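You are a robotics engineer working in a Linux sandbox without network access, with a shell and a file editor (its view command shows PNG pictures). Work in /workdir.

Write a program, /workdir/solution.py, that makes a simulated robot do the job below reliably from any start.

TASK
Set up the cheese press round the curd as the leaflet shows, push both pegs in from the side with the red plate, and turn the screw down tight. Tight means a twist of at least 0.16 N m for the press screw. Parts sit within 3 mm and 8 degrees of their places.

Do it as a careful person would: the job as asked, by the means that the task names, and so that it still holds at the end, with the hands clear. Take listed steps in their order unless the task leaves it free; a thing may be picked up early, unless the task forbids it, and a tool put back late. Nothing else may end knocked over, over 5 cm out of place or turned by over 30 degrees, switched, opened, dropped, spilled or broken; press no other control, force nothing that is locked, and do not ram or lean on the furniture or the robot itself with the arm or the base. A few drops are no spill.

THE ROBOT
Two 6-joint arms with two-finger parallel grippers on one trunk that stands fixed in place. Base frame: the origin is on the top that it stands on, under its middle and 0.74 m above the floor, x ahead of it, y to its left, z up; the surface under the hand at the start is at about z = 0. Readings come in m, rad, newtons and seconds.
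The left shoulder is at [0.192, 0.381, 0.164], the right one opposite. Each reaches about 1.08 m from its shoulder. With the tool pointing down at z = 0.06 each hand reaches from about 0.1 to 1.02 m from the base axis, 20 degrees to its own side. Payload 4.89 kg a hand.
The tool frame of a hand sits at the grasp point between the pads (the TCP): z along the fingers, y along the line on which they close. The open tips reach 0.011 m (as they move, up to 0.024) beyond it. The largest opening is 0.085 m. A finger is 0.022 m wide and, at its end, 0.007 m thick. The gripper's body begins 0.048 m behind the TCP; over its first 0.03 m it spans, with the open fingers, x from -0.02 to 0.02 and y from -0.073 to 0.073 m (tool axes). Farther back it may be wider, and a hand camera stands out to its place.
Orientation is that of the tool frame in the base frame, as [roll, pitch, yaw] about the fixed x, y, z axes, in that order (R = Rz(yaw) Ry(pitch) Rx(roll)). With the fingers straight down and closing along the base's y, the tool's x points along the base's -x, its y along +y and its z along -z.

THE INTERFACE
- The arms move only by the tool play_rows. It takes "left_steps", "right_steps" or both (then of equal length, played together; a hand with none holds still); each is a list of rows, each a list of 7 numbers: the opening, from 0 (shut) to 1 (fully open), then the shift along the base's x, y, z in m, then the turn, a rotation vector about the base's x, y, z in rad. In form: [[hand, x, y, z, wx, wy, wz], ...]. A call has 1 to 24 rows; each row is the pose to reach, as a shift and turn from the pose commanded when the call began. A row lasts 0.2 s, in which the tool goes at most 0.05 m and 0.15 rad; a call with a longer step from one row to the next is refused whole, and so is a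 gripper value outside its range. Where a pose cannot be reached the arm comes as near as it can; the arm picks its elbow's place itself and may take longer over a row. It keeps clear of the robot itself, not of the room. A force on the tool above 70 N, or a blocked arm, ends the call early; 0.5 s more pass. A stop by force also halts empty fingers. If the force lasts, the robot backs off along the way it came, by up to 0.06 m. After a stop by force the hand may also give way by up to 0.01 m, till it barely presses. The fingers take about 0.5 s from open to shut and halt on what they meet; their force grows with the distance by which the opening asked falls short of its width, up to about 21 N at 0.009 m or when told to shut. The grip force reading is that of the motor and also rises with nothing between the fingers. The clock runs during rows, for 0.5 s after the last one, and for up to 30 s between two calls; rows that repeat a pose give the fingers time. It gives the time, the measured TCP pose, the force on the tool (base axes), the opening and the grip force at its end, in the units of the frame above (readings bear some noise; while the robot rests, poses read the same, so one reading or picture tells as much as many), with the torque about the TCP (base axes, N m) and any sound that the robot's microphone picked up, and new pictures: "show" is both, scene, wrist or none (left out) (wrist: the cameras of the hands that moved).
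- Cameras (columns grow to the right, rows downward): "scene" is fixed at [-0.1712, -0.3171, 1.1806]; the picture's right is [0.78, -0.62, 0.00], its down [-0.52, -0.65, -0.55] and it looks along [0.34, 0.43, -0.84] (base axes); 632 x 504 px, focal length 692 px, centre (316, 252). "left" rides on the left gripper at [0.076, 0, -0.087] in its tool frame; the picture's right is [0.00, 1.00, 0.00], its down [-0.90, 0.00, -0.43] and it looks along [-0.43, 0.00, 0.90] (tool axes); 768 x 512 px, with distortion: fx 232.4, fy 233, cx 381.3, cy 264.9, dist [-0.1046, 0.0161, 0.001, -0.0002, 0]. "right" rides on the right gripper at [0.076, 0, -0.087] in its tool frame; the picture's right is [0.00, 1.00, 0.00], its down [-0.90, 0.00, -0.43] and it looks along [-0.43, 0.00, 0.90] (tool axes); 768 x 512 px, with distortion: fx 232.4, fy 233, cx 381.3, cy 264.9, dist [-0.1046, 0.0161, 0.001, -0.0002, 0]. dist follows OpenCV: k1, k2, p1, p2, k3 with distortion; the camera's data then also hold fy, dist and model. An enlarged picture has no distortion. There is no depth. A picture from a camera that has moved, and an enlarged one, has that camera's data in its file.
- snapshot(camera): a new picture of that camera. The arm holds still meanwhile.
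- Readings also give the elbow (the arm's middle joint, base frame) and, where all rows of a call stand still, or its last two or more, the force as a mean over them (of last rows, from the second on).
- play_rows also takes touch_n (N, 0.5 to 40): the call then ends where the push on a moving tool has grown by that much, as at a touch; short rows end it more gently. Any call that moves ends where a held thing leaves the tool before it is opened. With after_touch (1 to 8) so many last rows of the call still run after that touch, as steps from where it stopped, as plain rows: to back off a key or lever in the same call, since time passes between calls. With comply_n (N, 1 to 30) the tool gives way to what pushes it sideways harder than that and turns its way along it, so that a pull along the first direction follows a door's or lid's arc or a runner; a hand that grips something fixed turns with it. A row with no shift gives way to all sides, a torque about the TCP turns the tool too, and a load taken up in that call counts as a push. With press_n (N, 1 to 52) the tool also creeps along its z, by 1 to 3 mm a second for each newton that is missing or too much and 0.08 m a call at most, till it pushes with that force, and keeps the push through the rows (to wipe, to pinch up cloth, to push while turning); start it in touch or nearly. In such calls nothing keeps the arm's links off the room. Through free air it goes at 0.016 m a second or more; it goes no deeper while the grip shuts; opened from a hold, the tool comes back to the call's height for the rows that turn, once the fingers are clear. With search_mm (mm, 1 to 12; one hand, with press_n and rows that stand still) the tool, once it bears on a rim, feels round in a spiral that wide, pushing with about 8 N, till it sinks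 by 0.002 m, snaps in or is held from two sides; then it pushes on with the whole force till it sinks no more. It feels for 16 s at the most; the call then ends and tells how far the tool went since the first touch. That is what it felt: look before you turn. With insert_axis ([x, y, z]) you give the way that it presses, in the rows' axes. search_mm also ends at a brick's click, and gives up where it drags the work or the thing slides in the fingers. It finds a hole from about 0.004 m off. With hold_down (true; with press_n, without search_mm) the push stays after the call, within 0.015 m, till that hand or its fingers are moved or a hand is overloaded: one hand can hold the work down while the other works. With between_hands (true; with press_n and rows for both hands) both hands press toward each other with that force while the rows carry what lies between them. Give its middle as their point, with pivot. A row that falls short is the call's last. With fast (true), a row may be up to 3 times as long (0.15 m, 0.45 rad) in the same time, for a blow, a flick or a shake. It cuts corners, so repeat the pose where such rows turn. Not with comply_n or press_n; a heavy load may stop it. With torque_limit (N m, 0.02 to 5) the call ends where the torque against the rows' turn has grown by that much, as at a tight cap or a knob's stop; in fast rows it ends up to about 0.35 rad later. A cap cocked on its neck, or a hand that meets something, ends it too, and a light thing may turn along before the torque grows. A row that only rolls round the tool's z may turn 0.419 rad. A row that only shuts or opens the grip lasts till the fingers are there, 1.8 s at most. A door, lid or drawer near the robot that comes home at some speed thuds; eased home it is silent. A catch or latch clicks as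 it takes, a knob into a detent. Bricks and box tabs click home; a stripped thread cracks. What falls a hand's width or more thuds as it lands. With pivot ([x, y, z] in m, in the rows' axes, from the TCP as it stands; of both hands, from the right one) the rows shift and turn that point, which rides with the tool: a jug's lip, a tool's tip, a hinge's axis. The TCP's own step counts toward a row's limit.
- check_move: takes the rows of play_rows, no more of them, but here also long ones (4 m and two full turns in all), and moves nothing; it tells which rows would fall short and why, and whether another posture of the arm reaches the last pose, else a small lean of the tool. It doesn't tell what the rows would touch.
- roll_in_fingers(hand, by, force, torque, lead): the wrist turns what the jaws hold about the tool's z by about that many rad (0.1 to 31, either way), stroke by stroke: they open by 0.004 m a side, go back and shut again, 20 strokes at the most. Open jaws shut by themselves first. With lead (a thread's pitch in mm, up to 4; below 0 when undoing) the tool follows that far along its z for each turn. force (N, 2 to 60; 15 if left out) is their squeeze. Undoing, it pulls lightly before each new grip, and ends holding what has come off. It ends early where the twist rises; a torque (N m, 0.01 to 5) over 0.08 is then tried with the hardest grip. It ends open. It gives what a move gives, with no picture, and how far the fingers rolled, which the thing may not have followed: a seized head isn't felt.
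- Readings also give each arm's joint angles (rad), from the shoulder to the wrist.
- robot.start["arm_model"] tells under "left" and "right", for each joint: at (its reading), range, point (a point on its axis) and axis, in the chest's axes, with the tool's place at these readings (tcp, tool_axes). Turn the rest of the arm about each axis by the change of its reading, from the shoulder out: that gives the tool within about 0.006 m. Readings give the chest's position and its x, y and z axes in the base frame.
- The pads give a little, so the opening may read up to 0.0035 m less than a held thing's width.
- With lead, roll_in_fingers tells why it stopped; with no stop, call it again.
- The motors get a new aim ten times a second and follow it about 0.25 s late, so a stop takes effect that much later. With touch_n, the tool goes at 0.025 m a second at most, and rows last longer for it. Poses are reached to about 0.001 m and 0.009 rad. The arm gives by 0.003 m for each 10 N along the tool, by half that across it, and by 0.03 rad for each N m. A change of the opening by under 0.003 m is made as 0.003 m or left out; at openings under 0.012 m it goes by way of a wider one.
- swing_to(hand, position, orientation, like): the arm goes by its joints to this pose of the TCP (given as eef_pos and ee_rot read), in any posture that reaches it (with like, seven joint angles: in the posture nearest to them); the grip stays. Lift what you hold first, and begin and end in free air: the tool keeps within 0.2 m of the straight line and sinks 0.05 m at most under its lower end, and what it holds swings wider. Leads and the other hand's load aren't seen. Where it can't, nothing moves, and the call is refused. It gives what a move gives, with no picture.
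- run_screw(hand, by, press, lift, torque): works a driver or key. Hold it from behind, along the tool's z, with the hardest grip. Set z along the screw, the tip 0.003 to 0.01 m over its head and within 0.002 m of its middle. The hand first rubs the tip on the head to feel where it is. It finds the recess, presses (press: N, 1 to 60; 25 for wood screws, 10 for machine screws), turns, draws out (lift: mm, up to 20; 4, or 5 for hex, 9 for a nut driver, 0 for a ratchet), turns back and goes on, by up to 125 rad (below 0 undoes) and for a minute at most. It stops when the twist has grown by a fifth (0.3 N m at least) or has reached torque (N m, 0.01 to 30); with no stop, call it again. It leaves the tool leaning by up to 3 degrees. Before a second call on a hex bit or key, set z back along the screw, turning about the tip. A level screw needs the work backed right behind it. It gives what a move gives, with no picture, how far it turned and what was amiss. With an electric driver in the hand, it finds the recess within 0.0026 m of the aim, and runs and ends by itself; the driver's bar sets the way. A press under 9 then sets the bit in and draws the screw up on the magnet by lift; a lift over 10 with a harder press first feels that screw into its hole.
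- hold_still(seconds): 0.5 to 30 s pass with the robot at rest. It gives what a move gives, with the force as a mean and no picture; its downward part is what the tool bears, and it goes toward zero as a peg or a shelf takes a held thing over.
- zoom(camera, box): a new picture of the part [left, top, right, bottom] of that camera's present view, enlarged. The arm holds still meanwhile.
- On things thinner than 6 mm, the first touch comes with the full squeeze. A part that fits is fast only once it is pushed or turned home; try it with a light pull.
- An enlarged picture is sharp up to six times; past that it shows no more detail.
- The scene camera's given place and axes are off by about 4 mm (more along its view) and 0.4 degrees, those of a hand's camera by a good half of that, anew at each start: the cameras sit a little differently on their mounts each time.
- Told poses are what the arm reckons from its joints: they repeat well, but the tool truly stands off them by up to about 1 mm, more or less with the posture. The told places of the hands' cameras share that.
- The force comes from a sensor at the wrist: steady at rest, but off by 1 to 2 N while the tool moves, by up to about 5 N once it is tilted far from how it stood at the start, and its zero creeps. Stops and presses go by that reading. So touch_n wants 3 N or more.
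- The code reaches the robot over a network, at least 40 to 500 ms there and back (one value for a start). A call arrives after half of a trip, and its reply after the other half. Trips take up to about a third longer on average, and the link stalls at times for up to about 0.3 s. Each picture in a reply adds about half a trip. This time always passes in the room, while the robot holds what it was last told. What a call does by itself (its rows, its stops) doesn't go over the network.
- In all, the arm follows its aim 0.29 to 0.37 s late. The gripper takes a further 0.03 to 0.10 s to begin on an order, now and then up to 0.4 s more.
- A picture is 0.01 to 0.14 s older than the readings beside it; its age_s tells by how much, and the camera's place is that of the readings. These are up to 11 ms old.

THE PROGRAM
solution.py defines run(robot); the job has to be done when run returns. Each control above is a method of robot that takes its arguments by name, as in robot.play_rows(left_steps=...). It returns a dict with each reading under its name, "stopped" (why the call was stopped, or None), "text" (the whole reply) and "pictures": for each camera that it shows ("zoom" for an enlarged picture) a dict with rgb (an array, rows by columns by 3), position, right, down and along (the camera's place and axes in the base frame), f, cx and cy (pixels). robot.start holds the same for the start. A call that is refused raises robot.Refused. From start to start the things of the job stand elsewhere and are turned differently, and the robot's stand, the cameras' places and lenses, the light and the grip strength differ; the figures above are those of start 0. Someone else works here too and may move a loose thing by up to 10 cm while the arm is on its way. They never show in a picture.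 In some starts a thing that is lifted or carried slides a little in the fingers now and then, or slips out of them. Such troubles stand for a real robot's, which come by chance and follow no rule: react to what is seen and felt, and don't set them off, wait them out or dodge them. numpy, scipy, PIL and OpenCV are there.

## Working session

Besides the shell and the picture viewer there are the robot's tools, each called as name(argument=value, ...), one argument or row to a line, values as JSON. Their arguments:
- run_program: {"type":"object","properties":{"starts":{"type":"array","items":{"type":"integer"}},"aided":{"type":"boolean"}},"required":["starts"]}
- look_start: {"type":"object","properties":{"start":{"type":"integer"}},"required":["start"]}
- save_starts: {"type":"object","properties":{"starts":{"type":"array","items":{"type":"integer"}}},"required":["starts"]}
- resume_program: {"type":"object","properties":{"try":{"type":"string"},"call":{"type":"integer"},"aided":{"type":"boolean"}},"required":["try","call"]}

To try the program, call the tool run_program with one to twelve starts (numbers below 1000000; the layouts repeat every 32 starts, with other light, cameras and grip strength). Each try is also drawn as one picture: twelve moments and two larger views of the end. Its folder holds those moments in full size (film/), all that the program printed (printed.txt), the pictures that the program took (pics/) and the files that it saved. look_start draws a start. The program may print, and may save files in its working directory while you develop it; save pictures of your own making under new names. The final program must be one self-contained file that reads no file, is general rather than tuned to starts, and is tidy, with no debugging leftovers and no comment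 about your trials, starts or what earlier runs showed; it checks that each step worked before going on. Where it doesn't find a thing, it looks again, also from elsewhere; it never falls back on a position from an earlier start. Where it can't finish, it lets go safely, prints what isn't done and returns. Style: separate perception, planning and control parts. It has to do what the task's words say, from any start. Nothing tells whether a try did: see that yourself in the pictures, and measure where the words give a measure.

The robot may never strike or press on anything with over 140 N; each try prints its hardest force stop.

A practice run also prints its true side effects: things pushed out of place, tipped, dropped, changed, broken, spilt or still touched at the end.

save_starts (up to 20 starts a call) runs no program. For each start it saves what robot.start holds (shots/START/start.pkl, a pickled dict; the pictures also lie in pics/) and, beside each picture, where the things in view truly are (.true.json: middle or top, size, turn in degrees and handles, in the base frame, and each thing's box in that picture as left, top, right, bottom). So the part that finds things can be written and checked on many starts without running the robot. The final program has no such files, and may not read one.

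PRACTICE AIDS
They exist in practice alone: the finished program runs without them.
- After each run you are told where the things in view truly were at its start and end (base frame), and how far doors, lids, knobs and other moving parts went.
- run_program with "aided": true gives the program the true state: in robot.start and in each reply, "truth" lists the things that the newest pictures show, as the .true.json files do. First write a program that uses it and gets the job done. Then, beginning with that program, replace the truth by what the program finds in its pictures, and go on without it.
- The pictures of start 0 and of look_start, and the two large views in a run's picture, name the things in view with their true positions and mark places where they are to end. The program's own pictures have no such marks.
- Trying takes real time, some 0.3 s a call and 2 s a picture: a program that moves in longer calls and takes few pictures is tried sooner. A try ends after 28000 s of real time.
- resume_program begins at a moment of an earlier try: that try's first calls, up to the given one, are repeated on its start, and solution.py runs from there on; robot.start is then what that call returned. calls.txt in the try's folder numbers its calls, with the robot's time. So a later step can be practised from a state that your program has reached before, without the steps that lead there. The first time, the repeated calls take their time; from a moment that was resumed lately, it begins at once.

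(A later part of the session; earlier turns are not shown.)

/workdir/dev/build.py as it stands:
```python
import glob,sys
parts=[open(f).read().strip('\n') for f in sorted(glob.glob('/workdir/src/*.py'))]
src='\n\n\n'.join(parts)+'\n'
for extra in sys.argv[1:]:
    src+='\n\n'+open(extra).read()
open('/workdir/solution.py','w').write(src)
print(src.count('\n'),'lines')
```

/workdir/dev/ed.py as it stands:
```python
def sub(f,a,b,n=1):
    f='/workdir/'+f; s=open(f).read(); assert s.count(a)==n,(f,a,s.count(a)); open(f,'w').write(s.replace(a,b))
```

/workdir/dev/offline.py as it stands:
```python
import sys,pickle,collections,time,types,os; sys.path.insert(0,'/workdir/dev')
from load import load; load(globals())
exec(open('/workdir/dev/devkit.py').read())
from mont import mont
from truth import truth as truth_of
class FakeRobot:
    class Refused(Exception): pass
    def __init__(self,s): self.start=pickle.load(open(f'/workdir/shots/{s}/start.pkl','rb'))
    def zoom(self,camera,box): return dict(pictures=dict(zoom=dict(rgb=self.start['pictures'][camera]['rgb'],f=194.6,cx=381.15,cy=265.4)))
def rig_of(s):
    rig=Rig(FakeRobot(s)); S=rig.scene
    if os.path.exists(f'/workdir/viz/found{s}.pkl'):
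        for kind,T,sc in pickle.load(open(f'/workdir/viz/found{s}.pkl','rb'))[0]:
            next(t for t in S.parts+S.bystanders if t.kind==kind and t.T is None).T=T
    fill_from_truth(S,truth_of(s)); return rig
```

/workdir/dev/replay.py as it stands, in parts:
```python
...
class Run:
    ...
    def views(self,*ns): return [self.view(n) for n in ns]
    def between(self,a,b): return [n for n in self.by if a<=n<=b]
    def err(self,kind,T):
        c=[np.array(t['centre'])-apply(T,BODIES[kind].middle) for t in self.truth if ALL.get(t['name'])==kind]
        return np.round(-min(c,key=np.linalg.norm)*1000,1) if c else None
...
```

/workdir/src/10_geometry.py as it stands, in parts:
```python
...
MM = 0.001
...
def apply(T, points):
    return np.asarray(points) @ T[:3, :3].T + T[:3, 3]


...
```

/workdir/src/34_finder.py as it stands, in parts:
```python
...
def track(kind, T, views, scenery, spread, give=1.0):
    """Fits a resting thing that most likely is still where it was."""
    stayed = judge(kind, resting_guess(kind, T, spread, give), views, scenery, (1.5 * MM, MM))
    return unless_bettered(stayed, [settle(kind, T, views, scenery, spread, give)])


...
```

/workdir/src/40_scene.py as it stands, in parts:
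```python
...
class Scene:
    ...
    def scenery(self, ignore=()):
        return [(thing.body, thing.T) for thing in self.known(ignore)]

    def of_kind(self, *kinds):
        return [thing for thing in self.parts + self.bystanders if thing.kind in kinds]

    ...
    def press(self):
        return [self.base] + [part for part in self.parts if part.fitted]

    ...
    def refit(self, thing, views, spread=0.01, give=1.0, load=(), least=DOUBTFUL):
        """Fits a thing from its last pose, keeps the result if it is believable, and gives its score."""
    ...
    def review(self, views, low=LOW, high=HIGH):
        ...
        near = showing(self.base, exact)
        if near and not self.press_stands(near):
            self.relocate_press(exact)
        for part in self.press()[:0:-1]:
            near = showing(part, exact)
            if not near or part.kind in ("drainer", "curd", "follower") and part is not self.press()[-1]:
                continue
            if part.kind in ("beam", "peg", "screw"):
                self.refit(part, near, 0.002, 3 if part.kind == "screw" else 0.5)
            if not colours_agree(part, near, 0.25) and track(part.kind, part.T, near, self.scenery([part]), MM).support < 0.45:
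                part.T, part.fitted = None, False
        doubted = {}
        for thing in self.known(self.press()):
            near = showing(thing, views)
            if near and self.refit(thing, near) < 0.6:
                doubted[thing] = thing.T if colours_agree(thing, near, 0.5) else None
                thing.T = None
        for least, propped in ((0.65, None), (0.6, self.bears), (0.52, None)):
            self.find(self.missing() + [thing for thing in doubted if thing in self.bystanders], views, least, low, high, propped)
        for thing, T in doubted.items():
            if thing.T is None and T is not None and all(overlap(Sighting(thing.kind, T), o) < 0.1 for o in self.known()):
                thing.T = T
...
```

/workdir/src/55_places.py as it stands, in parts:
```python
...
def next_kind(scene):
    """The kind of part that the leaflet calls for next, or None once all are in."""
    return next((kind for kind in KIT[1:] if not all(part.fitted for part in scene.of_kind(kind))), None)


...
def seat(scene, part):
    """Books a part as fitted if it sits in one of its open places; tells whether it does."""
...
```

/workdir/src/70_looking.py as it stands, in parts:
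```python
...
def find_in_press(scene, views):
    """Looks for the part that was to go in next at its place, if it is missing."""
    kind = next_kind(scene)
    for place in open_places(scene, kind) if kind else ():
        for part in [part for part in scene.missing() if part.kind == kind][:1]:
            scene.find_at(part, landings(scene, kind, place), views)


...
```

```bash
cd /workdir; cat > /tmp/t3.py <<'E'
exec(open('/workdir/dev/replay.py').read())
def test(name,ns,steps):
    R=Run(name); vs=R.views(*(R.between(*ns) if isinstance(ns,tuple) else ns)); S=R.rig.scene
    global settle
    for _ in range(steps):
        kind=next_kind(S)
        for p in S.parts:
            if p.kind==kind and not p.fitted: p.T=None; p.held=False
        _settle=settle; sc=[]
        def settle(*a,**k):
            s=_settle(*a,**k); sc.append(s.score); return s
        find_in_press(S,vs); settle=_settle
        p=S.of_kind(kind)[0]
        print(name,len(vs),kind,None if p.T is None else (R.err(p.kind,p.T),seat(S,p)),len(sc),np.round(sorted(sc)[-2:],2),flush=True)
        if p.T is None: break
if sys.argv[1]=='a':
    test('035_start15',(145,160),2); test('035_start17',(149,163),2); test('039_start75',(161,173),2); test('039_start64',(215,228),2)
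else:
    test('035_start6',(130,145),2); test('039_start67',(178,235),2); test('039_start75',(174,231),2)
E
(python /tmp/t3.py a > /tmp/o1.txt 2>&1 &  python /tmp/t3.py b > /tmp/o2.txt 2>&1; wait); cat /tmp/o1.txt /tmp/o2.txt | cut -c1-170; awk -F'[][ ]' '$2>=100 && $2<=140' runs/039_start67/log.txt | cut -c1-120
```

```text
035_start15 5 curd (array([ 0.6, -0.2,  0.1]), False) 81 [0.73 0.73]
035_start15 5 curd (array([ 0.6, -0.2,  0.1]), False) 81 [0.73 0.73]
035_start17 4 curd (array([ 0.5, -0.2,  0.9]), False) 81 [0.82 0.82]
035_start17 4 curd (array([ 0.5, -0.2,  0.9]), False) 81 [0.82 0.82]
039_start75 4 hoop (array([0.1, 0. , 0.2]), True) 84 [0.65 0.65]
039_start75 4 follower None 88 [0.03 0.03]
039_start64 4 block (array([0.1, 0.3, 0.1]), True) 88 [0.89 0.89]
039_start64 4 post None 80 [0.28 0.28]
035_start6 4 curd (array([ 0.2, -0.2,  0. ]), False) 81 [0.8 0.8]
035_start6 4 curd (array([ 0.2, -0.2,  0. ]), False) 81 [0.8 0.8]
039_start67 28 curd (array([ 0.7, -0.4,  0.7]), False) 81 [0.83 0.83]
039_start67 28 curd (array([ 0.7, -0.4,  0.7]), False) 81 [0.83 0.83]
039_start75 28 hoop (array([-0.1, -0.2,  0.2]), True) 84 [0.6 0.6]
039_start75 28 follower None 88 [0.02 0.03]
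[103 266s c72]     refit drainer 0.91 v1 d[ 0.5 -0.1 -0.6] r0 e[-0.2  0.5 -0.9]
[105 269s c72]     refit drainer 0.91 v1 d[-0.   0.1 -0.3] r1 e[-0.2  0.6 -1.2]
[107 274s c72]     go touch 5 -> False off[-0.3  0.   0.3] F[-0.2  0.   0.3] gap 85.1
[108 276s c72]     grip gap 74.9 f31.9
[111 280s c72]     held drainer 0.91 d[-0.4 -0.1  0.1] r[ 1. -8. -0.] e[-0.1  0.4 -1.5]
[115 289s c72]     held drainer 0.85 d[-0.6 -0.1  3.3] r[ 1. -8. -0.] e[ 0.4  0.4 -1.4]
[115 289s c73]     refit base 0.92 v2 d[0.1 0.1 0. ] r0 e[ 0.  -0.4 -1.3]
[115 289s c73]     refit dish 0.87 v2 d[ 0.2 -0.1 -0.3] r0 e[ 0.4  0.2 -1. ]
[118 292s c73]     held drainer 0.84 d[-0.6 -0.1  3.2] r[ -0. -11.  -0.] e[ 0.5  0.6 -1.2]
[118 292s c73]     refit base 0.90 v2 d[-0.1  0.2 -0.2] r0 e[-0.1 -0.1 -1.5]
[118 292s c74]     refit dish 0.85 v2 d[ 0.  0. -0.] r1 e[ 0.3  0.5 -1.2]
[120 298s c74]     go touch 4 -> True off[ 0.6 -0.1  7.3] F[-0.2  0.1  0.6] gap 74.2
[120 298s c74]   pushed drainer [0.3 0.5 3.4]
[124 304s c74]     refit drainer 0.95 v1 d[-0.3 -0.1 -0.2] r8 e[ 0.5  0.3 -1.3]
[124 304s c74]   seat drainer True [0.1 0.3 5.1]
[124 304s c77] == curd curd left cost 2.21 g0.00 w56/74 tilt 0 side 0 at [0.314 0.67  0.018] park -1.0
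[127 314s c77]     refit curd 0.90 v1 d[ 1.   0.2 -0.4] r1 e[ 0.4  0.1 -0.7]
[129 317s c77]     refit curd 0.89 v1 d[ 0.1 -0.2 -0.2] r0 e[ 0.5 -0.1 -1. ]
[131 322s c77]     go touch 5 -> False off[ 0.6 -0.1  0.1] F[-0.1 -0.6 -0.1] gap 73.6
[132 324s c77]     grip gap 51.5 f1.7
[135 328s c78]     held curd 0.84 d[-0.2 -0.6  0.9] r[ 0. -2. -3.] e[ 0.8  1.1 -2.1]
[137 335s c78]   SOUND thud
[137 339s c78]   STOP (made) drop of curd at [0.363 0.305 0.1  ]
[138 341s c78]     grip gap 51.2 f0.1
[138 341s c78] TROUBLE the left hand's grip was unsteady
[139 341s c78]     held curd 0.41 d[8.4 3.6 5.1] r[ 11. -41.  11.] e[ -2.1 -11.4  32.4]
```

```bash
cd /workdir; for r in 035_start6:118:150 035_start15:135:165; do IFS=: read n a b <<< $r; awk -F'[][ ]' -v a=$a -v b=$b '$2>=a && $2<=b' runs/$n/log.txt | grep -a "seat\|TROUBLE\|==\|--\|found\|pushed" | cut -c1-120; done; cat src/24_parts.py
```

```text
[125 319s c132]   pushed curd [1.2 0.6 4.9]
[129 324s c132]   seat curd False [0.6 1.9 1.4]
[129 324s c132] TROUBLE the curd does not seem to sit right
[129 324s c132] -- look_again [0.339 0.013 0.063]
[141 358s c136]   seat curd False [0.1 2.1 1.6]
[141 358s c151] == curd curd right cost 4.11 g0.00 w56/74 tilt 0 side 0 at [0.339 0.013 0.063] park -1.0
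[143 382s c154] TROUBLE the right arm found no free route
[143 382s c154]   seat curd False [0.1 2.1 1.6]
[143 382s c184] == curd curd right cost 5.89 g0.70 w56/74 tilt 6 side 0 at [0.339 0.013 0.063] park -1.0
[144 414s c187] TROUBLE the right arm found no free route
[144 414s c187]   seat curd False [0.1 2.1 1.6]
[144 414s c214] == curd curd left cost 5.94 g0.70 w56/74 tilt 6 side 0 at [0.339 0.013 0.063] park -1.0
[140 353s c94]   pushed curd [1.2 0.3 1.9]
[144 359s c94]   seat curd False [0.7 2.  1.7]
[144 359s c94] TROUBLE the curd does not seem to sit right
[144 359s c94] -- look_again [ 0.338 -0.079  0.063]
[156 396s c97]   seat curd False [0.8 2.4 2.9]
[156 396s c112] == curd curd right cost 3.78 g0.00 w56/74 tilt 0 side 0 at [ 0.339 -0.079  0.063] park -1.0
[161 425s c113] |     found
[164 429s c114] |     found
# ======================================================================================
# The kit: each part's shape in millimetres, with z up as it stands in the finished press
# ======================================================================================


def profile(colour, *vertices, **options):
    return Lathe([tuple(MM * v for v in vertex) for vertex in vertices], colour, **options)


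def plank(half_x, half_y, low, high, colour="wood", x=0.0, y=0.0, radius=0.0, bevel=None, place=None):
    return Block(MM * np.array([x - half_x, y - half_y, low]), MM * np.array([x + half_x, y + half_y, high]),
                 colour, MM * radius, bevel and tuple(MM * v for v in bevel), place)


def tipped(degrees, axis=X):
    return turn(axis, np.radians(degrees))


BASE_TOP, POST_SPAN = 0.036, 0.088
POST_FOOT, POST_SHOULDER, POST_HOLE = 0.024, 0.143, 0.171
BEAM_SIDE, PEG_SHAFT, PEG_LENGTH = 0.018, 0.0452, 0.0612
SCREW_KNOB, SCREW_PITCH = 0.08, 1.75 * MM
CURD_WIDTH = 0.056

# The drainer's floor mirrors the lamps, so it is given no colour.
BODIES = {
    "base": Body([plank(118, 68, 0, 36, radius=3), plank(40, 0.4, 6, 30, "red", y=-68),
                  profile("wood", (52, 36), (56.8, 36), (56, 40.8), (53.4, 40.8), (52, 38))],
                 [plank(9, 10.1, 11, 36, x=x) for x in (-88, 88)]),
    "dish": Body([profile("steel", (0, 0), (50, 0), (58, 24), (55.8, 24), (48.6, 3.8), (42, 3.8), (41.2, 7.9),
                          (39.8, 7.9), (38.8, 3.8), (0, 3.8))]),
    "drainer": Body([profile("blue", (34.1, 0), (38, 0), (38, 18), (35.3, 18), (34.1, 16), (34.1, 5)),
                     profile(None, (0, 0), (36, 0), (36, 5), (0, 5))]),
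    "curd": Body([profile("cream", (0, 0), (28, 0, 3.9), (28, 36, 3.9), (0, 36))]),
    "hoop": Body([profile("white", (29.8, 0), (33.4, 0), (33.4, 51.8, 0.8), (29.8, 51.8))]),
    "follower": Body([profile("blue", (0, 0), (29.4, 0), (29.4, 10), (11, 10), (11, 30.5), (9.6, 33), (0, 33))]),
    "block": Body([profile("brown", (0, 11.7), (11.5, 11.7), (12, 0), (20, 0), (19.7, 24, 2.5), (0, 24)),
                   profile("brass", (0, 24), (11, 24), (11, 25.6), (0, 25.6))]),
    "post": Body([plank(14, 15, 24, 143, radius=2), plank(8.7, 9.8, 0, 24), plank(9, 10, 143, 191, bevel=(1.9, 2.4))],
                 [profile(None, (0, -10), (4.1, -10), (4.1, 10), (0, 10), place=shift(POST_HOLE * Z) @ tipped(90))]),
    "beam": Body([plank(112, 18, 0, 23.5, radius=2),
                  profile("brass", (6.4, 23.5), (14, 23.5), (14, 28.2), (7.8, 28.2), (6.4, 26.2))],
                 [plank(9.3, 10.3, 0, 23.5, x=x) for x in (-88, 88)]
                 + [profile(None, (0, -1), (6.3, -1), (6.3, 30), (0, 30))]),
    "peg": Body([profile("red", (0, 0), (2.35, 0), (3.82, 4.5), (3.82, 45.2), (7.82, 45.2), (7.82, 58.4, 1), (6.6, 61.2),
                         (0, 61.2))], spacing=1.5 * MM),
    "screw": Body([profile("steel", (0, 0), (4.85, 0), (4.85, 2.4), (5.6, 3.3), (5.6, 60.5), (0, 60.5), roughness=1.8),
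                   profile("black", (0, 60.5), (9.7, 60.5), (9.7, 68.5), (20, 71.9), (0, 71.9)),
                   Star(25.55 * MM, 71.9 * MM, 88.1 * MM, 4 * MM, 6, 2.15 * MM, "black")], spacing=2 * MM),
    "leaflet": Body([plank(210, 152, -1, 0, "paper", y=152, place=shift(-0.0965 * Y) @ tipped(60.6)),
                     plank(210, 73, 0, 80, None, y=23), plank(210, 42, 80, 160, None, y=38),
                     plank(210, 12, 160, 230, None, y=47)], spacing=10 * MM),
    "holder": Body([plank(88, 32, 0, 34, "brown", radius=2)], spacing=5 * MM),
    "rest": Body([plank(34, 30, 0, 5, "brown"), plank(34, 14, 5, 14, "brown", y=10)]),
    "saucer": Body([profile("green", (0, 0), (44, 0), (45.5, 8), (0, 8))]),
}

KIT = ("base", "dish", "drainer", "curd", "hoop", "follower", "block", "post", "post", "beam", "peg", "peg", "screw")
BYSTANDERS = ("leaflet", "leaflet", "holder", "rest", "saucer")

# How many equal turns about z leave a thing the same; the others are round.
FOLDS = {"base": 1, "post": 2, "beam": 2, "leaflet": 1, "holder": 2, "rest": 1}
REVERSIBLE = ("curd", "hoop")

# The ways in which a thing can rest besides upright.
TOPPLED = {"curd": [tipped(90)], "hoop": [tipped(90)], "block": [tipped(90), tipped(180)],
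           "follower": [tipped(132), tipped(180)], "post": [tipped(90), tipped(90, Y)], "beam": [tipped(90)],
           "peg": [tipped(83.7), tipped(180)], "screw": [tipped(75.3), tipped(180)]}


@lru_cache(None)
def skin_of(kind):
    """Points on a thing's outside, with their normals and colours."""
    body = BODIES[kind]
    return body.skin(np.clip(body.radius / 14, 2 * MM, 20 * MM))


def lowest_point(kind, T):
    body = BODIES[kind]
    ridges = body.ridges
    return (apply(T, ridges.point)[:, 2] - ridges.radius).min()


def set_down(kind, R, floor=0.0):
    """The pose of a thing so turned, with its middle over the origin and its lowest point on a floor."""
    T = R @ shift(-BODIES[kind].middle)
    return shift((floor - lowest_point(kind, T)) * Z) @ T


@lru_cache(None)
def rests_of(kind):
    """The poses in which a thing rests on the bare table."""
    return [set_down(kind, R) for R in [np.eye(4)] + TOPPLED.get(kind, [])]


@lru_cache(None)
def perches_of(kind):
    """Poses, roughly, in which a thing that has fallen may lie on other things or lean against them."""
    if kind not in KIT[1:]:
        return []
    turns = [np.eye(4)] + TOPPLED.get(kind, [])
    slopes = [tipped(slope, Y if kind == "beam" else X) @ R for slope in (-50, -32, -15, 15, 32, 50) for R in turns[:3]]
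    return ([set_down(kind, R, floor) for floor in (0.018, 0.038, 0.06, 0.085) for R in turns]
            + [set_down(kind, R, floor) for floor in (0.0, 0.036) for R in slopes])


def levelled(kind, T):
    """The pose nearest to T, about the same middle, in which a thing would rest on a level surface."""
    up = T[2, :3]
    if kind in FOLDS:
        ups = np.vstack([np.eye(3), -np.eye(3)])
    else:
        heights = {sign * rest[2, 2] for rest in rests_of(kind) for sign in ((1, -1) if kind in REVERSIBLE else (1,))}
        ups = np.array([np.append(np.sqrt(1 - min(z * z, 1)) * unit(up[:2] + 1e-9), z) for z in heights])
    return T @ turn_about(BODIES[kind].middle, swing(ups[np.argmax(ups @ up)], up))


def leans(kind, T):
    """Whether a thing stands otherwise than it would on a level surface."""
    return not close_to(T, levelled(kind, T), np.inf, 0.05)


def symmetries(kind):
    """The turns that leave a thing the same."""
    count = FOLDS.get(kind, 24)
    turns = [turn(Z, 2 * np.pi * k / count) for k in range(count)]
    if kind in REVERSIBLE:
        turns += [T @ turn_about(BODIES[kind].middle, np.pi * X) for T in turns]
    return np.array(turns)


def corners_of(body, T):
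    return apply(T, list(itertools.product(*zip(body.low, body.high))))
```

```bash
cd /workdir; sed -i 's/        if p.T is None: break/        if p.T is None: break\n        p.fitted=True/' /tmp/t3.py; sed -i 's/test(.039_start75.,(161,173),2); test(.039_start64.,(215,228),2)//; s/; test(.039_start75.,(174,231),2)//' /tmp/t3.py; cat >> /tmp/t3.py <<'E'
E
(python /tmp/t3.py a > /tmp/o1.txt 2>&1 &  python /tmp/t3.py b > /tmp/o2.txt 2>&1; wait); cat /tmp/o1.txt /tmp/o2.txt | cut -c1-170; cat src/56_transfers.py src/54_grasps.py
```

```text
035_start15 5 curd (array([ 0.6, -0.2,  0.1]), False) 81 [0.73 0.73]
035_start15 5 hoop None 84 [0.33 0.38]
035_start17 4 curd (array([ 0.5, -0.2,  0.9]), False) 81 [0.82 0.82]
035_start17 4 hoop None 84 [0.3  0.31]
035_start6 4 curd (array([ 0.2, -0.2,  0. ]), False) 81 [0.8 0.8]
035_start6 4 hoop None 84 [0.29 0.3 ]
039_start67 28 curd (array([ 0.7, -0.4,  0.7]), False) 81 [0.83 0.83]
039_start67 28 hoop None 84 [0.29 0.36]
# ======================================================================================
# Planning: which hand takes which part, and how
# ======================================================================================

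STANDOFF, LIFT, HOVER = 0.075, 0.06, 0.02
STROKE = 5 * np.pi / 3

# The cost put on going on from a state that is a step forward, though no single transfer leads from it into the press.
UNPLANNED = 15.0

Transfer = namedtuple("Transfer", "cost arm thing grasp tool place parking")


def slide(poses, directions, distances):
    """For each pose, the poses shifted along its direction by the distances."""
    moved = np.repeat(poses[:, None], len(distances), 1)
    moved[..., :3, 3] += np.asarray(distances)[:, None] * np.reshape(directions, (-1, 1, 3))
    return moved


def best_tool(arm, tools, checks, leeway=0.0):
    """The cost and index of the best of the tool poses; each check is a mover and the lines it must pass."""
    room = np.where(tools[:, 2, 2] < 0.1, 1.0, -1.0)
    for mover, lines, credit in checks:
        live = room >= 0
        if live.any():
            found = mover.room_on(lines[live], leeway)
            room[live] = np.minimum(room[live], np.where(found < 0, found, found + credit))
    q = arm.kinematics.solve(tools)
    strain = (0.03 * np.abs(q[:, 5]) + 2 * np.maximum(np.abs(q[:, 5]) - 2.6, 0) + np.maximum(0.7 - q[:, 2], 0)
              + 0.5 * np.minimum(np.abs(q[:, 5] - arm.joints[5]), 0.3))
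    crowding = 1.5 * (1 - np.clip(room / 0.012, 0, 1)) ** 2 + (1.5 + len(arm.missed)) * np.maximum(1 - room / SCANT, 0)
    strain += sum(2.5 * (np.linalg.norm((tools - missed) * [0.1, 0.1, 0.1, 1], axis=(1, 2)) < 0.015) for missed in arm.missed)
    cost = np.where(room < 0, np.inf, crowding + strain + 0.8 * (1 + tools[:, 2, 2]) + 0.5 * np.abs(tools[:, 2, 1]))
    return cost.min(), int(np.argmin(cost))


def grasp_frame(thing):
    """A thing's pose, less the roll of a round thing that lies on its side."""
    T = thing.T
    return frame(T[:3, 3], T[:3, 2], Z) if thing.kind not in FOLDS and abs(T[2, 2]) < 0.9 else T


def best_pick(arm, thing, grasp):
    """The cost of the best way for an arm to take a thing with a grasp, and the tool's pose for it."""
    tools = grasp_frame(thing) @ symmetries(thing.kind) @ grasp.T
    tools = tools[(tools[:, 2, 2] < -0.35) & (np.abs(tools[:, 2, 1]) < 0.4)]
    if not len(tools):
        return np.inf, None
    cost, best = best_tool(arm, tools, [
        (arm.mover(grasp.gap, None, [thing]), slide(tools, -tools[:, :3, 2], np.linspace(0, STANDOFF, 7)), 0),
        (arm.mover(grasp.width, None, [thing]), tools[:, None], 0),
        (arm.mover(grasp.width, Load(thing, inverse(grasp.T))), slide(tools, Z, np.linspace(LIFT, 0.025, 4)), 0.004)])
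    return cost, tools[best]


def released_gap(kind, width):
    return min(width + 2 * FITS[kind].play * MM, FULL_GAP)


def best_place(arm, load, width, place):
    """The cost of the best way to bring a load to its place, and the place with the part turned to suit.

    A load that is already in the hand never sits quite as planned, and so gets some leeway."""
    turns = symmetries(load.thing.kind)
    tools = place.T @ turns @ inverse(load.T)
    opened = arm.mover(released_gap(load.thing.kind, width), None, [load.thing])
    cost, best = best_tool(arm, tools, [
        (opened, slide(tools, -tools[:, :3, 2], np.linspace(0, STANDOFF, 6)), 0),
        (arm.mover(width, None, [load.thing]), slide(tools, -place.way, np.linspace(0, place.entry, 5)), 0),
        (arm.mover(width, load), slide(tools, -place.way, [place.entry + HOVER]), 0.004)], 2.5 * MM * (load is arm.load))
    return cost, place._replace(T=place.T @ turns[best])


def plan_transfer(arms, things, places, failed=()):
    """The best way of taking one of the things to one of the places, or None; `failed` ones cost more."""
    best = None
    for grasp in grasps_for(things[0].kind):
        if best and grasp.cost > best.cost - 0.6:
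            break
        for arm, thing in itertools.product(arms, things):
            cost, tool = best_pick(arm, thing, grasp)
            cost += grasp.cost + sum(0.4 + 0.8 * (t.grasp.T is grasp.T) + 0.8 * np.allclose(t.parking, arm.other.planned_parking)
                                     for t in failed if t.arm is arm and t.thing is thing)
            for place in places:
                if cost < (best.cost if best else np.inf):
                    far = distance(tool, place.T) + np.linalg.norm(place.T[:2, 3] - arm.kinematics.base[:2])
                    total = cost + 0.3 * far + best_place(arm, Load(thing, inverse(grasp.T)), grasp.width, place)[0]
                    if total < (best.cost if best else np.inf):
                        best = Transfer(total, arm, thing, grasp, tool, place, arm.other.planned_parking)
    return best


@contextmanager
def imagined(thing, T):
    """Within this, a thing is taken to be somewhere else, or nowhere."""
    true, thing.T = thing.T, T
    try:
        yield
    finally:
        thing.T = true


def uprightness(thing):
    return abs(thing.T[2, 2]) if thing.kind in REVERSIBLE else thing.T[2, 2]


def can_pick(arms, thing):
    return any(np.isfinite(best_pick(arm, thing, grasp)[0]) for grasp in grasps_for(thing.kind) for arm in arms)


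def plan_staging(arms, scene, thing, sequel, failed):
    """A transfer of a thing to a spot on the table, or None. Its cost includes `sequel()`, that of going on from there."""
    if can_pick(arms, thing):
        for spot in table_places(scene, thing, (thing.middle + scene.base.middle) / 2):
            transfer = plan_transfer(arms, [thing], [spot], failed)
            if transfer:
                with imagined(thing, spot.T):
                    cost = transfer.cost + sequel()
                if np.isfinite(cost):
                    return transfer._replace(cost=cost)
    return None


def plan_step(rig, kind, failed):
    """The next transfer towards fitting a part of this kind: into the press, to a handier spot, or of what is in its way."""
    scene, arms = rig.scene, rig.ready_arms
    loose = scene.loose()
    things, places = [part for part in loose if part.kind == kind], open_places(scene, kind)

    def direct():
        return plan_transfer(arms, things, places, failed)

    def direct_cost():
        transfer = direct()
        return transfer.cost if transfer else np.inf

    def staged():
        def restaged(thing):
            righted = uprightness(thing) + 0.25
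            return plan_staging(arms, scene, thing, lambda: min(direct_cost(), UNPLANNED if uprightness(thing) > righted else np.inf),
                                failed)

        return next(filter(None, map(restaged, things)), None)

    def cleared():
        def outlook():
            return min(direct_cost(), UNPLANNED) if any(can_pick(arms, thing) for thing in things) else np.inf

        def gap_to(blocker):
            return min(np.linalg.norm(blocker.middle - thing.middle) for thing in things + [scene.base])

        as_it_is = outlook()
        for blocker in sorted((part for part in loose if part not in things), key=gap_to)[:5]:
            with imagined(blocker, None):
                blocks = outlook() < as_it_is - 2
            transfer = blocks and plan_staging(arms, scene, blocker, outlook, failed)
            if transfer:
                return transfer
        return None

    options = []
    for extra, least, plan in ((0.0, 1.0, direct), (1.5, 3.0, staged), (2.5, 5.0, cleared)):
        for further, pans in ((0.0, Arm.PARKING), (2.5, Arm.PARKING_FAR_OUT)):
            if things and all(cost > extra + further + least for cost, _ in options):
                with rig.arms_parked(pans):
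                    transfer = plan()
                options += [(transfer.cost + extra + further, transfer)] if transfer else []
    return min(options, key=lambda option: option[0])[1] if options else None


def best_hand(rig, plan):
    """The arm for which `plan(arm)`, a cost and a tool pose, comes out best, with that pose and the other arm's parking."""
    for pans in (Arm.PARKING, Arm.PARKING_FAR_OUT):
        with rig.arms_parked(pans):
            options = [(*plan(arm), arm, arm.other.planned_parking) for arm in rig.ready_arms]
        cost, tool, arm, parking = min(options, key=lambda option: option[0] + 0.5 * distance(option[1], option[2].tool))
        if np.isfinite(cost):
            return arm, tool, parking
    return None


def best_push(arm, peg, way):
    """The cost of the best pose in which the shut finger tips meet the head of a peg that is home, and that pose."""
    head = apply(place_of(arm.rig.scene, "peg", peg.side).T, PEG_LENGTH * Z) - 2 * MM * Z
    tools = []
    for tilt, side in itertools.product(np.radians([15, 35, 0, 55]), (1, -1)):
        R = frame((0, 0, 0), np.sin(tilt) * way - np.cos(tilt) * Z, -side * way)
        tools.append(shift(head - apply(R, [-side * 0.011, 0, finger_reach(0)])) @ R)
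    tools, mover = np.array(tools), arm.mover(0, None, [peg])
    behind = shift(-(FITS["peg"].slack + 6) * MM * way) @ tools
    cost, best = best_tool(arm, tools, [(mover, slide(tools, -way, np.linspace(0, 0.03, 4)), 0),
                                                   (mover, slide(behind, -tools[:, :3, 2], np.linspace(0, STANDOFF, 5)), 0)])
    return cost, tools[best]


def knob_pose(screw, orientation):
    """The tool's pose, turned as given, in which the pads lie beside the screw's knob."""
    return pose(orientation[:3, :3], apply(screw.T, (SCREW_KNOB + 0.009) * Z))


def best_knob_grip(arm, screw, gap):
    """The cost of turning the screw's knob from above with this arm, and the tool's pose at the start of a stroke."""
    tools = knob_pose(screw, TOOL_DOWN) @ symmetries("screw")
    roll = np.nan_to_num(arm.kinematics.solve(tools)[:, 5] * arm.kinematics.mirror[1], nan=np.pi)
    room = arm.mover(gap, None, [screw]).room_on(slide(tools, Z, np.linspace(-0.01, STANDOFF, 6)))
    free = np.sum((room >= 0) & (np.abs(roll) < STROKE / 2 + 0.14)) > 20
    return 0.0 if free else np.inf, tools[np.argmin(np.abs(roll + STROKE / 2))]
# ======================================================================================
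# Planning: grasps
# ======================================================================================

Grasp = namedtuple("Grasp", "T width gap cost")
Grasp.__doc__ = "The tool's pose in the part's frame, the width held, the gap on the way in, and a penalty."


def pinch(tip, approach, closing, width, cost):
    """Grasps with the finger tips at a point, with more or less play; lengths in millimetres."""
    T = frame(MM * np.asarray(tip, float) - finger_reach(width * MM) * approach, approach, np.cross(closing, approach))
    gaps = {min((width + 2 * play) * MM, FULL_GAP): extra for play, extra in ((2, 1.5), (3.5, 0.5), (9, 0.0))}
    return [Grasp(T, width * MM, gap, cost + extra) for gap, extra in gaps.items()]


def leaning(lowest, depth, width, tilts, closing=Y, up=Z, offset=0.0, cost=0.0):
    """Grasps across the line along `up`, leaning from it by the given degrees; the pads stay above `lowest`.

    A positive lean brings the camera's side of the hand down."""
    across, found = np.cross(closing, up), []
    for tilt in np.radians(tilts):
        approach = np.sin(tilt) * across - np.cos(tilt) * up
        tip = (offset + depth * np.sin(tilt)) * across + (lowest + 11 * abs(np.sin(tilt))) * up
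        found += pinch(tip, approach, closing, width, cost + abs(tilt))
    return found


def through(height, depth, width, tilts, cost):
    """Grasps across a round part, at any lean from its axis, whose pads are centred on the axis at a height."""
    approaches = [np.sin(tilt) * X - np.cos(tilt) * Z for tilt in np.radians(tilts)]
    return [grasp for approach in approaches for grasp in pinch(height * Z + depth * approach, approach, Y, width, cost)]


def both_ways(grasps):
    return grasps + [grasp._replace(T=grasp.T @ turn(Z, np.pi)) for grasp in grasps]


def grasp_catalogue(kind):
    slight, wide = (0, -20, 20), (0, -20, 20, -45, 45, -65, 65)
    if kind == "dish":
        wall = unit([0, 7.6, 22])
        return both_ways([grasp for t in np.radians([0, -15, 15, -30, 30]) for grasp in pinch(
            np.array([0, 52.4, 11.5]) + 11 * abs(np.sin(t)) * wall, np.sin(t) * X - np.cos(t) * wall, np.cross(wall, X), 4.7, abs(t))])
    if kind == "drainer":
        return leaning(10, 4, 75.5, (0,)) + leaning(8.5, 4, 75.5, (-7, 7), cost=0.2) + leaning(7, 5, 75.5, (-15, 15, -30, 30), cost=0.6)
    if kind == "post":
        return [grasp for closing, tenon, shank in ((Y, 20, 30), (X, 18, 28)) for grasp in
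                leaning(153, 18, tenon, slight + (-40, 40), closing)
                + leaning(104, 9, shank, (-45, 45, -60, 60, -80, 80), closing, cost=0.3)
                + leaning(76, 9, shank, (-60, 60, -80, 80), closing, cost=0.6)]
    if kind == "beam":
        return [grasp for lowest, offset in itertools.product((4, 13), (0, -35, 35)) for grasp in
                leaning(lowest, 8, 36, slight + (-40, 40), offset=offset, cost=abs(offset) / 70 + (lowest - 4) / 20)
                ] + leaning(24.3, 0, 28, (0,), cost=3.0) + both_ways(
                    [grasp for offset in (-40, 40) for grasp in pinch([offset, 1, 11.75], -Y, Z, 23.5, 3.0)])
    if kind == "peg":
        heads = [grasp for tilt, offset in ((0, 57), (-20, 55.5), (-40, 52), (20, 57), (40, 55)) for grasp in
                 leaning(-5, 5, 15.6, (tilt,), X, Y, offset)]
        heads += [g._replace(T=tipped(roll, Z) @ g.T) for roll in (-7.5, 7.5) for tilt, offset in ((0, 57), (-30, 50.5))
                  for g in leaning(-3.8, 5, 15.6, (tilt,), X, Y, offset, cost=0.8)] + leaning(-2.4, 5, 15.6, (0,), X, Y, 55, cost=2.5)
        heads += [grasp for offset in (30, 19) for grasp in leaning(-2.5, 3, 7.6, (0, -25, 25, -45, 45), X, Y, offset, cost=2.0)]
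        level = rests_of(kind)[1][:3, :3]
        ends = both_ways([g._replace(T=shift(PEG_LENGTH / 2 * Z) @ g.T) for offset in (0, -6.5, 6.5) for g in leaning(
            -5.2, 0, PEG_LENGTH / MM, (0,), level[1], level[2], offset, 3.0 + abs(offset) / 10)])
        return [g._replace(T=g.T @ turn(Z, np.pi)) for g in heads] + [g._replace(cost=g.cost + 0.8) for g in heads] + ends
    if kind == "screw":
        knobs = [grasp for tilt, cost in ((0, 0), (45, 0), (30, 0.3), (60, 0.2), (75, 0.4), (-75, 0.8))
                 for grasp in through(80, 8, 51.8, (tilt,), cost)]
        return knobs + both_ways(through(46.5, 7, 11.8, (90,), 1.0) + through(33, 5, 11.8, (90,), 1.4)
                                 + through(43, 4, 11.8, (120, 135), 1.8) + pinch([-12, 0, 79.6], X, Z, 17, 2.0))
    if kind == "curd":
        return [grasp for tilt in (0, -6, 6, -12, 12, -30) for grasp in leaning(15.5, 4, 56, (tilt,), cost=abs(tilt) / 10)
                ] + through(19, 8, 56, (-45, 45), 3.0)
    if kind == "hoop":
        return leaning(24, 12, 66.8, wide)
    if kind == "follower":
        return leaning(13, 8, 22, wide) + both_ways(through(5, 9, 58.8, (85, 100, 160), 2.5))
    return leaning(5, 8, 39.6, wide) + through(11, 5, 39.6, (-135, 135), 2.0)


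@lru_cache(None)
def grasps_for(kind):
    """The grasps in which nothing of the hand but its fingers touches the part, the plainest first."""
    def fits(grasp):
        spheres = hand_spheres(round(grasp.width / MM))
        spheres = spheres[spheres[:, 4] > 2 * MM]
        return (BODIES[kind].depth(apply(grasp.T, spheres[:, :3])) > spheres[:, 3] + 1.5 * MM).all()

    return sorted(filter(fits, grasp_catalogue(kind)), key=lambda grasp: grasp.cost)
```

```bash
cd /workdir; python - <<'E'
exec(open('/workdir/dev/ed.py').read())
sub('src/40_scene.py','''                self.refit(part, near, 0.002, 3 if part.kind == "screw" else 0.5)
            if not colours_agree''','''                self.refit(part, near, 0.002, 3 if part.kind == "screw" else 0.5)
            elif part is self.press()[-1]:
                sighting = track(part.kind, part.T, near, self.scenery([part]), 0.006, 3)
                if sighting.score > 0.65 and np.linalg.norm(apply(sighting.T, part.body.middle) - part.middle) > 2 * MM:
                    part.T, part.fitted = sighting.T, False
            if not colours_agree''')
E
python dev/build.py dev/spy.py dev/drop.py; cat src/30_camera.py
```

```text
3126 lines
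# ======================================================================================
# Perception: pictures, and fitting the models' edges to them
# ======================================================================================


# Ranges of warmth, greenness and brightness, as logarithms relative to the table's colour.
COLOURS = {"table": ((-0.14, 0.17), (-0.05, 0.05), (-1.0, 0.6)), "blue": ((-2, -0.14), (-0.12, 0.06), (-3, 1)),
           "green": ((-2, 0.1), (0.12, 1), (-2, 1)), "red": ((0.3, 3), (-1, -0.13), (-2, 1)),
           "wood": ((0.42, 1.3), (0.005, 0.17), (-1.0, 1)), "brass": ((0.35, 3), (0.0, 0.5), (-1.4, 1)),
           "brown": ((0.48, 1.4), (-0.12, -0.005), (-1.6, 0.1)), "cream": ((0.36, 0.72), (0.0, 0.09), (-0.6, 1)),
           "white": ((0.17, 0.5), (-0.04, 0.03), (-0.9, 1)), "paper": ((0.2, 0.7), (-0.04, 0.07), (-0.3, 1)),
           "steel": ((0.15, 0.62), (-0.045, 0.035), (-2, 1)), "black": ((-0.1, 0.58), (-0.08, 0.05), (-3, -0.55))}
COLOUR_SOFTNESS = (0.1, 0.025, 0.2)


def tints_of(rgb):
    r, g, b = np.moveaxis(np.log(np.asarray(rgb, np.float32) + 10), -1, 0)
    return np.stack([r - b, g - (r + b) / 2, (r + g + b) / 3], -1)


def likeness(tints, colour):
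    """How well tints go with a colour, from 0 to 1."""
    (low, high), soft = np.float32(COLOURS[colour]).T, np.float32(COLOUR_SOFTNESS)
    a, b, c = np.moveaxis(np.clip(np.minimum(tints - low, high - tints) / soft + 0.5, 0, 1), -1, 0)
    return a * b * c


class Camera:
    """A hand's camera: its lens, how it truly sits on its mount, and the tint in which it shows the table."""

    def __init__(self, picture):
        self.size = np.array(picture["rgb"].shape[1::-1])
        self.lens = np.array([[picture["f"], 0, picture["cx"]], [0, picture.get("fy", picture["f"]), picture["cy"]], [0, 0, 1]])
        self.distortion = np.array(picture.get("dist", np.zeros(5)), float)
        self.correction, self.calibrated = np.eye(4), False
        self.doubt = np.array([2.5 * MM] * 3 + [0.004] * 3)
        self.samples = []
        self.learn_table(picture["rgb"])

    def box_round(self, points):
        """The part of the plain picture to enlarge: round points in the mount's frame, or else all that is clear of the fingers."""
        low, high = self.size * [0.125, 0], self.size * [0.875, 0.75]
        if points is not None:
            points = np.maximum(apply(inverse(self.correction), points), [-np.inf, -np.inf, 0.01])
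            pixels = cv2.projectPoints(points, np.zeros(3), np.zeros(3), self.lens, self.distortion)[0][:, 0]
            low, high = np.clip([pixels.min(0), pixels.max(0)], 0, self.size)
        half = self.size * np.clip(((high - low) / self.size).max(), 1 / 6, 1) / 2
        middle = np.clip((low + high) / 2, half, self.size - half)
        return [int(round(v)) for v in (*(middle - half), *(middle + half))]

    def learn_table(self, rgb):
        tints = tints_of(rgb[::6, ::6]).reshape(-1, 3)
        self.samples.append(tints[(tints[:, 0] < -0.1) & (tints[:, 2] > 4.2)])

    def table_tint(self, tints):
        """The table's tint in one picture, whose exposure is its own."""
        table = np.median(np.vstack(self.samples), 0)
        tints = tints[::4, ::4].reshape(-1, 3)
        alike = (np.abs(tints - table) < (0.08, 0.03, 0.8)).all(1)
        return np.float32([*table[:2], np.percentile(tints[alike, 2], 60) if alike.mean() > 0.03 else table[2]])


class View:
    """One undistorted picture with its camera, the tools' poses and the robot's shapes at that moment."""

    def __init__(self, picture, camera, told, tools, screens):
        self.rgb = np.ascontiguousarray(picture["rgb"], np.uint8)
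        self.camera, self.told, self.tools, self.screens = camera, told, tools, screens
        self.lens = np.array([[picture["f"], 0, picture["cx"] - 0.5], [0, picture["f"], picture["cy"] - 0.5], [0, 0, 1]])
        self.size = np.array(self.rgb.shape[1::-1])

    @property
    def pose(self):
        return self.told @ self.camera.correction

    @property
    def eye(self):
        return self.pose[:3, 3]

    @cached_property
    def tints(self):
        tints = tints_of(cv2.GaussianBlur(self.rgb, (0, 0), 0.8))
        return tints - self.camera.table_tint(tints)

    @cached_property
    def unscreened(self):
        """A mask of the pixels that show no part of the robot."""
        columns, rows = np.meshgrid(*[np.arange(3.5, n, 8) for n in self.size])
        rays = unit(np.stack([columns, rows, 1 + 0 * rows], -1).reshape(-1, 3) @ (self.pose[:3, :3] @ np.linalg.inv(self.lens)).T)
        far = np.minimum(self.eye[2] / np.maximum(-rays[:, 2], 1e-3), 0.85)[:, None]
        robot = hidden(self.eye + far * rays, self.eye, self.screens) | hidden(self.eye + 0.16 * rays, self.eye, self.screens)
        robot = cv2.dilate(robot.reshape(rows.shape).astype(np.float32), np.ones((3, 3)))
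        return 1 - cv2.resize(robot, tuple(self.size), interpolation=cv2.INTER_LINEAR).round()

    def project(self, points):
        """Pixel positions of points; far outside the picture for those behind the camera."""
        p = apply(inverse(self.pose), points) @ self.lens.T
        return np.where(p[..., 2:] > 0.01, p[..., :2] / np.maximum(p[..., 2:], 0.01), -1e4)

    def shows(self, pixels, border=2):
        return np.all((pixels >= border) & (pixels <= self.size - 1 - border), -1)

    def colours_at(self, pixels, blur):
        """Colours at rows of pixel positions, in the picture smoothed by `blur` pixels."""
        low = np.maximum(pixels.min((0, 1)) - 3 * blur - 2, 0).astype(int)
        high = (pixels.max((0, 1)) + 3 * blur + 3).astype(int)
        part = cv2.GaussianBlur(self.rgb[low[1]:high[1], low[0]:high[0]].astype(np.float32), (0, 0), blur)
        return cv2.remap(part, (pixels - low).astype(np.float32), None, cv2.INTER_LINEAR, borderMode=cv2.BORDER_REPLICATE)


class Guess:
    """A body's pose, in the base frame or in the frame of the tool that carries it.

    `doubt` holds the spreads of its shift and turn along the axes of `pivot`."""

    def __init__(self, body, T, doubt, pivot=None, carrier=None):
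        self.body, self.T, self.carrier = body, T, carrier
        self.doubt = np.asarray(doubt, float)
        self.pivot = shift(apply(T, body.middle)) if pivot is None else pivot
        self.moved = np.zeros(6)
        self.support, self.seen = 0.0, 0.0

    def carried(self, view, T):
        return view.tools[self.carrier] @ T if self.carrier else T

    def move(self, step):
        self.T = self.pivot @ shift(step[:3]) @ turn(step[3:]) @ inverse(self.pivot) @ self.T
        self.pivot = self.pivot @ shift(step[:3])
        self.moved += step


Probes = namedtuple("Probes", "point slope weight scale offsets strength")


def probe_edges(view, body, T, screens, span):
    """Look for edges in the picture, up to `span` to each side of the body's visible outline."""
    outline = body.outline(apply(inverse(T), view.eye))
    point, tangent, normal = apply(T, outline.point), outline.tangent @ T[:3, :3].T, outline.normal @ T[:3, :3].T
    keep = view.shows(view.project(point), 4)
    keep[keep] = ~hidden(point[keep] + 0.3 * MM * normal[keep], view.eye, [(body, T)] + screens)
    if keep.sum() < 4:
        return None
    point, tangent, weight = point[keep], tangent[keep], outline.weight[keep]
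    pixel = view.project(point)
    motion = np.stack([(view.project(point + 1e-5 * axis) - pixel) / 1e-5 for axis in np.eye(3)], -1)
    along = np.einsum("nij,nj->ni", motion, tangent)
    across = unit(along)[:, ::-1] * [1, -1]
    slope = np.einsum("ni,nij->nj", across, motion)
    scale = np.linalg.norm(slope, axis=1)
    weight = weight * np.clip(np.linalg.norm(along, axis=1) / scale, 0, 1)

    reach = max(span * np.median(scale), 4.0)
    stride = max(reach / 24, 0.5)
    ticks = np.arange(-int(reach / stride) - 2, int(reach / stride) + 3) * stride
    rung = unit(along) * max(stride, min(0.4 * MM * np.median(scale), 2.5))
    ladders = np.vstack([(pixel + k * rung)[:, None] + ticks[:, None] * across[:, None] for k in (-1, 0, 1)])
    profile = np.log(view.colours_at(ladders, max(stride, 0.7)).reshape(3, len(pixel), -1, 3).mean(0) + 25)
    change = (profile[:, 2:] - profile[:, :-2]) / (2 * stride) * max(stride, 1.0)
    bright = change.mean(-1)
    contrast = np.sqrt(bright ** 2 + 3 * np.sum((change - bright[..., None]) ** 2, -1))
    before, here, after = contrast[:, :-2], contrast[:, 1:-1], contrast[:, 2:]
    peaks = np.where((here > before) & (here >= after), here, 0)
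    best = np.argsort(-peaks, axis=1)[:, :6]
    before, here, after, peaks = (np.take_along_axis(a, best, 1) for a in (before, here, after, peaks))
    offsets = ticks[2:-2][best] + stride * np.clip(0.5 * (after - before) / (2 * here - before - after + 1e-9), -1, 1)
    strength = peaks ** 2 / (peaks ** 2 + 0.025 ** 2) * np.sqrt(peaks / (peaks.max(1, keepdims=True) + 1e-9))
    return Probes(point, slope, weight, scale * outline.roughness[keep], offsets, strength)


def twist_slopes(probes, pivot):
    """How each probe's edge moves in the picture with a shift and turn along the pivot's axes."""
    lever = np.cross(probes.point - pivot[:3, 3], probes.slope)
    return np.hstack([probes.slope @ pivot[:3, :3], lever @ pivot[:3, :3]])


def fit_edges(guesses, views, scenery=(), spans=(6 * MM, 2.5 * MM, MM), cameras=()):
    """Move the guesses (and correct the given cameras) till their edges meet those in the views.

    Each guess is left with `support`, the share of its outline that was found."""
    doubt = np.concatenate([g.doubt for g in guesses] + [c.doubt for c in cameras])
    corrected = np.zeros(6 * len(cameras))
    for span in spans:
        found, rows, owner = [], [], []
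        for view, (i, guess) in itertools.product(views, enumerate(guesses)):
            screens = [(g.body, g.carried(view, g.T)) for g in guesses if g is not guess] + list(scenery) + view.screens
            probes = probe_edges(view, guess.body, guess.carried(view, guess.T), screens, span)
            if probes is not None:
                row = np.zeros((len(probes.point), len(doubt)))
                row[:, 6 * i:6 * i + 6] = twist_slopes(probes, guess.carried(view, guess.pivot))
                if view.camera in cameras:
                    column = 6 * (len(guesses) + cameras.index(view.camera))
                    row[:, column:column + 6] = -twist_slopes(probes, view.pose)
                found.append(probes)
                rows.append(row)
                owner += [i] * len(row)
        if not found:
            for guess in guesses:
                guess.support = guess.seen = 0.0
            return guesses
        probes, slopes, owner = join(found), np.vstack(rows), np.array(owner)
        moved = np.concatenate([g.moved for g in guesses] + [corrected])
        noise = np.hypot(0.4 * MM * probes.scale, 1.0)
        step = np.zeros(len(doubt))
        for width in np.geomspace(0.6 * span, 0.15 * span, 14):
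            sigma = np.maximum(width * probes.scale, 0.9)
            share = probes.strength * np.exp(-0.5 * ((probes.offsets - (slopes @ step)[:, None]) / sigma[:, None]) ** 2)
            total = share.sum(1)
            target = np.sum(share * probes.offsets, 1) / (total + 1e-12)
            weight = probes.weight * total / (total + 0.15) / (noise ** 2 + sigma ** 2)
            step = np.linalg.solve((slopes.T * weight) @ slopes + np.diag(doubt ** -2),
                                   slopes.T @ (weight * target) - moved * doubt ** -2)
        miss = np.abs(probes.offsets - (slopes @ step)[:, None]) / np.maximum(0.5 * MM * probes.scale, 1.2)[:, None]
        met = np.max(np.minimum(1.5 * probes.strength, 1) * np.exp(-0.5 * miss ** 4), 1)
        for i, guess in enumerate(guesses):
            guess.move(step[6 * i:6 * i + 6])
            weight = probes.weight[owner == i]
            guess.seen = weight.sum()
            guess.support = float(weight @ met[owner == i] / (guess.seen + 5))
        corrected += step[6 * len(guesses):]
        for camera, change in zip(cameras, step[6 * len(guesses):].reshape(-1, 6)):
            camera.correction = camera.correction @ shift(change[:3]) @ turn(change[3:])
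    return guesses


def colour_votes(kind, T, view, scenery):
    """For the points of a thing's surface that a view should show: their colours, and how well the view agrees."""
    points, normals, colours = skin_of(kind)
    points, normals = apply(T, points), normals @ T[:3, :3].T
    pixels = view.project(points)
    shown = view.shows(pixels) & (np.sum(normals * unit(view.eye - points), 1) > 0.25) & colours.astype(bool)
    shown[shown] = ~hidden(points[shown] + MM * normals[shown], view.eye, [(BODIES[kind], T)] + scenery + view.screens)
    columns, rows = np.round(pixels[shown]).astype(int).T
    tints, colours = view.tints[rows, columns], colours[shown]
    votes = np.zeros(len(colours))
    for colour in set(colours):
        votes[colours == colour] = likeness(tints[colours == colour], colour)
    return colours, votes


def colour_match(kind, T, views, scenery):
    """The share of a thing's surface that has the right colour in the views."""
    votes = np.concatenate([[]] + [colour_votes(kind, T, view, scenery)[1] for view in views])
    return votes.sum() / (len(votes) + 2)
```

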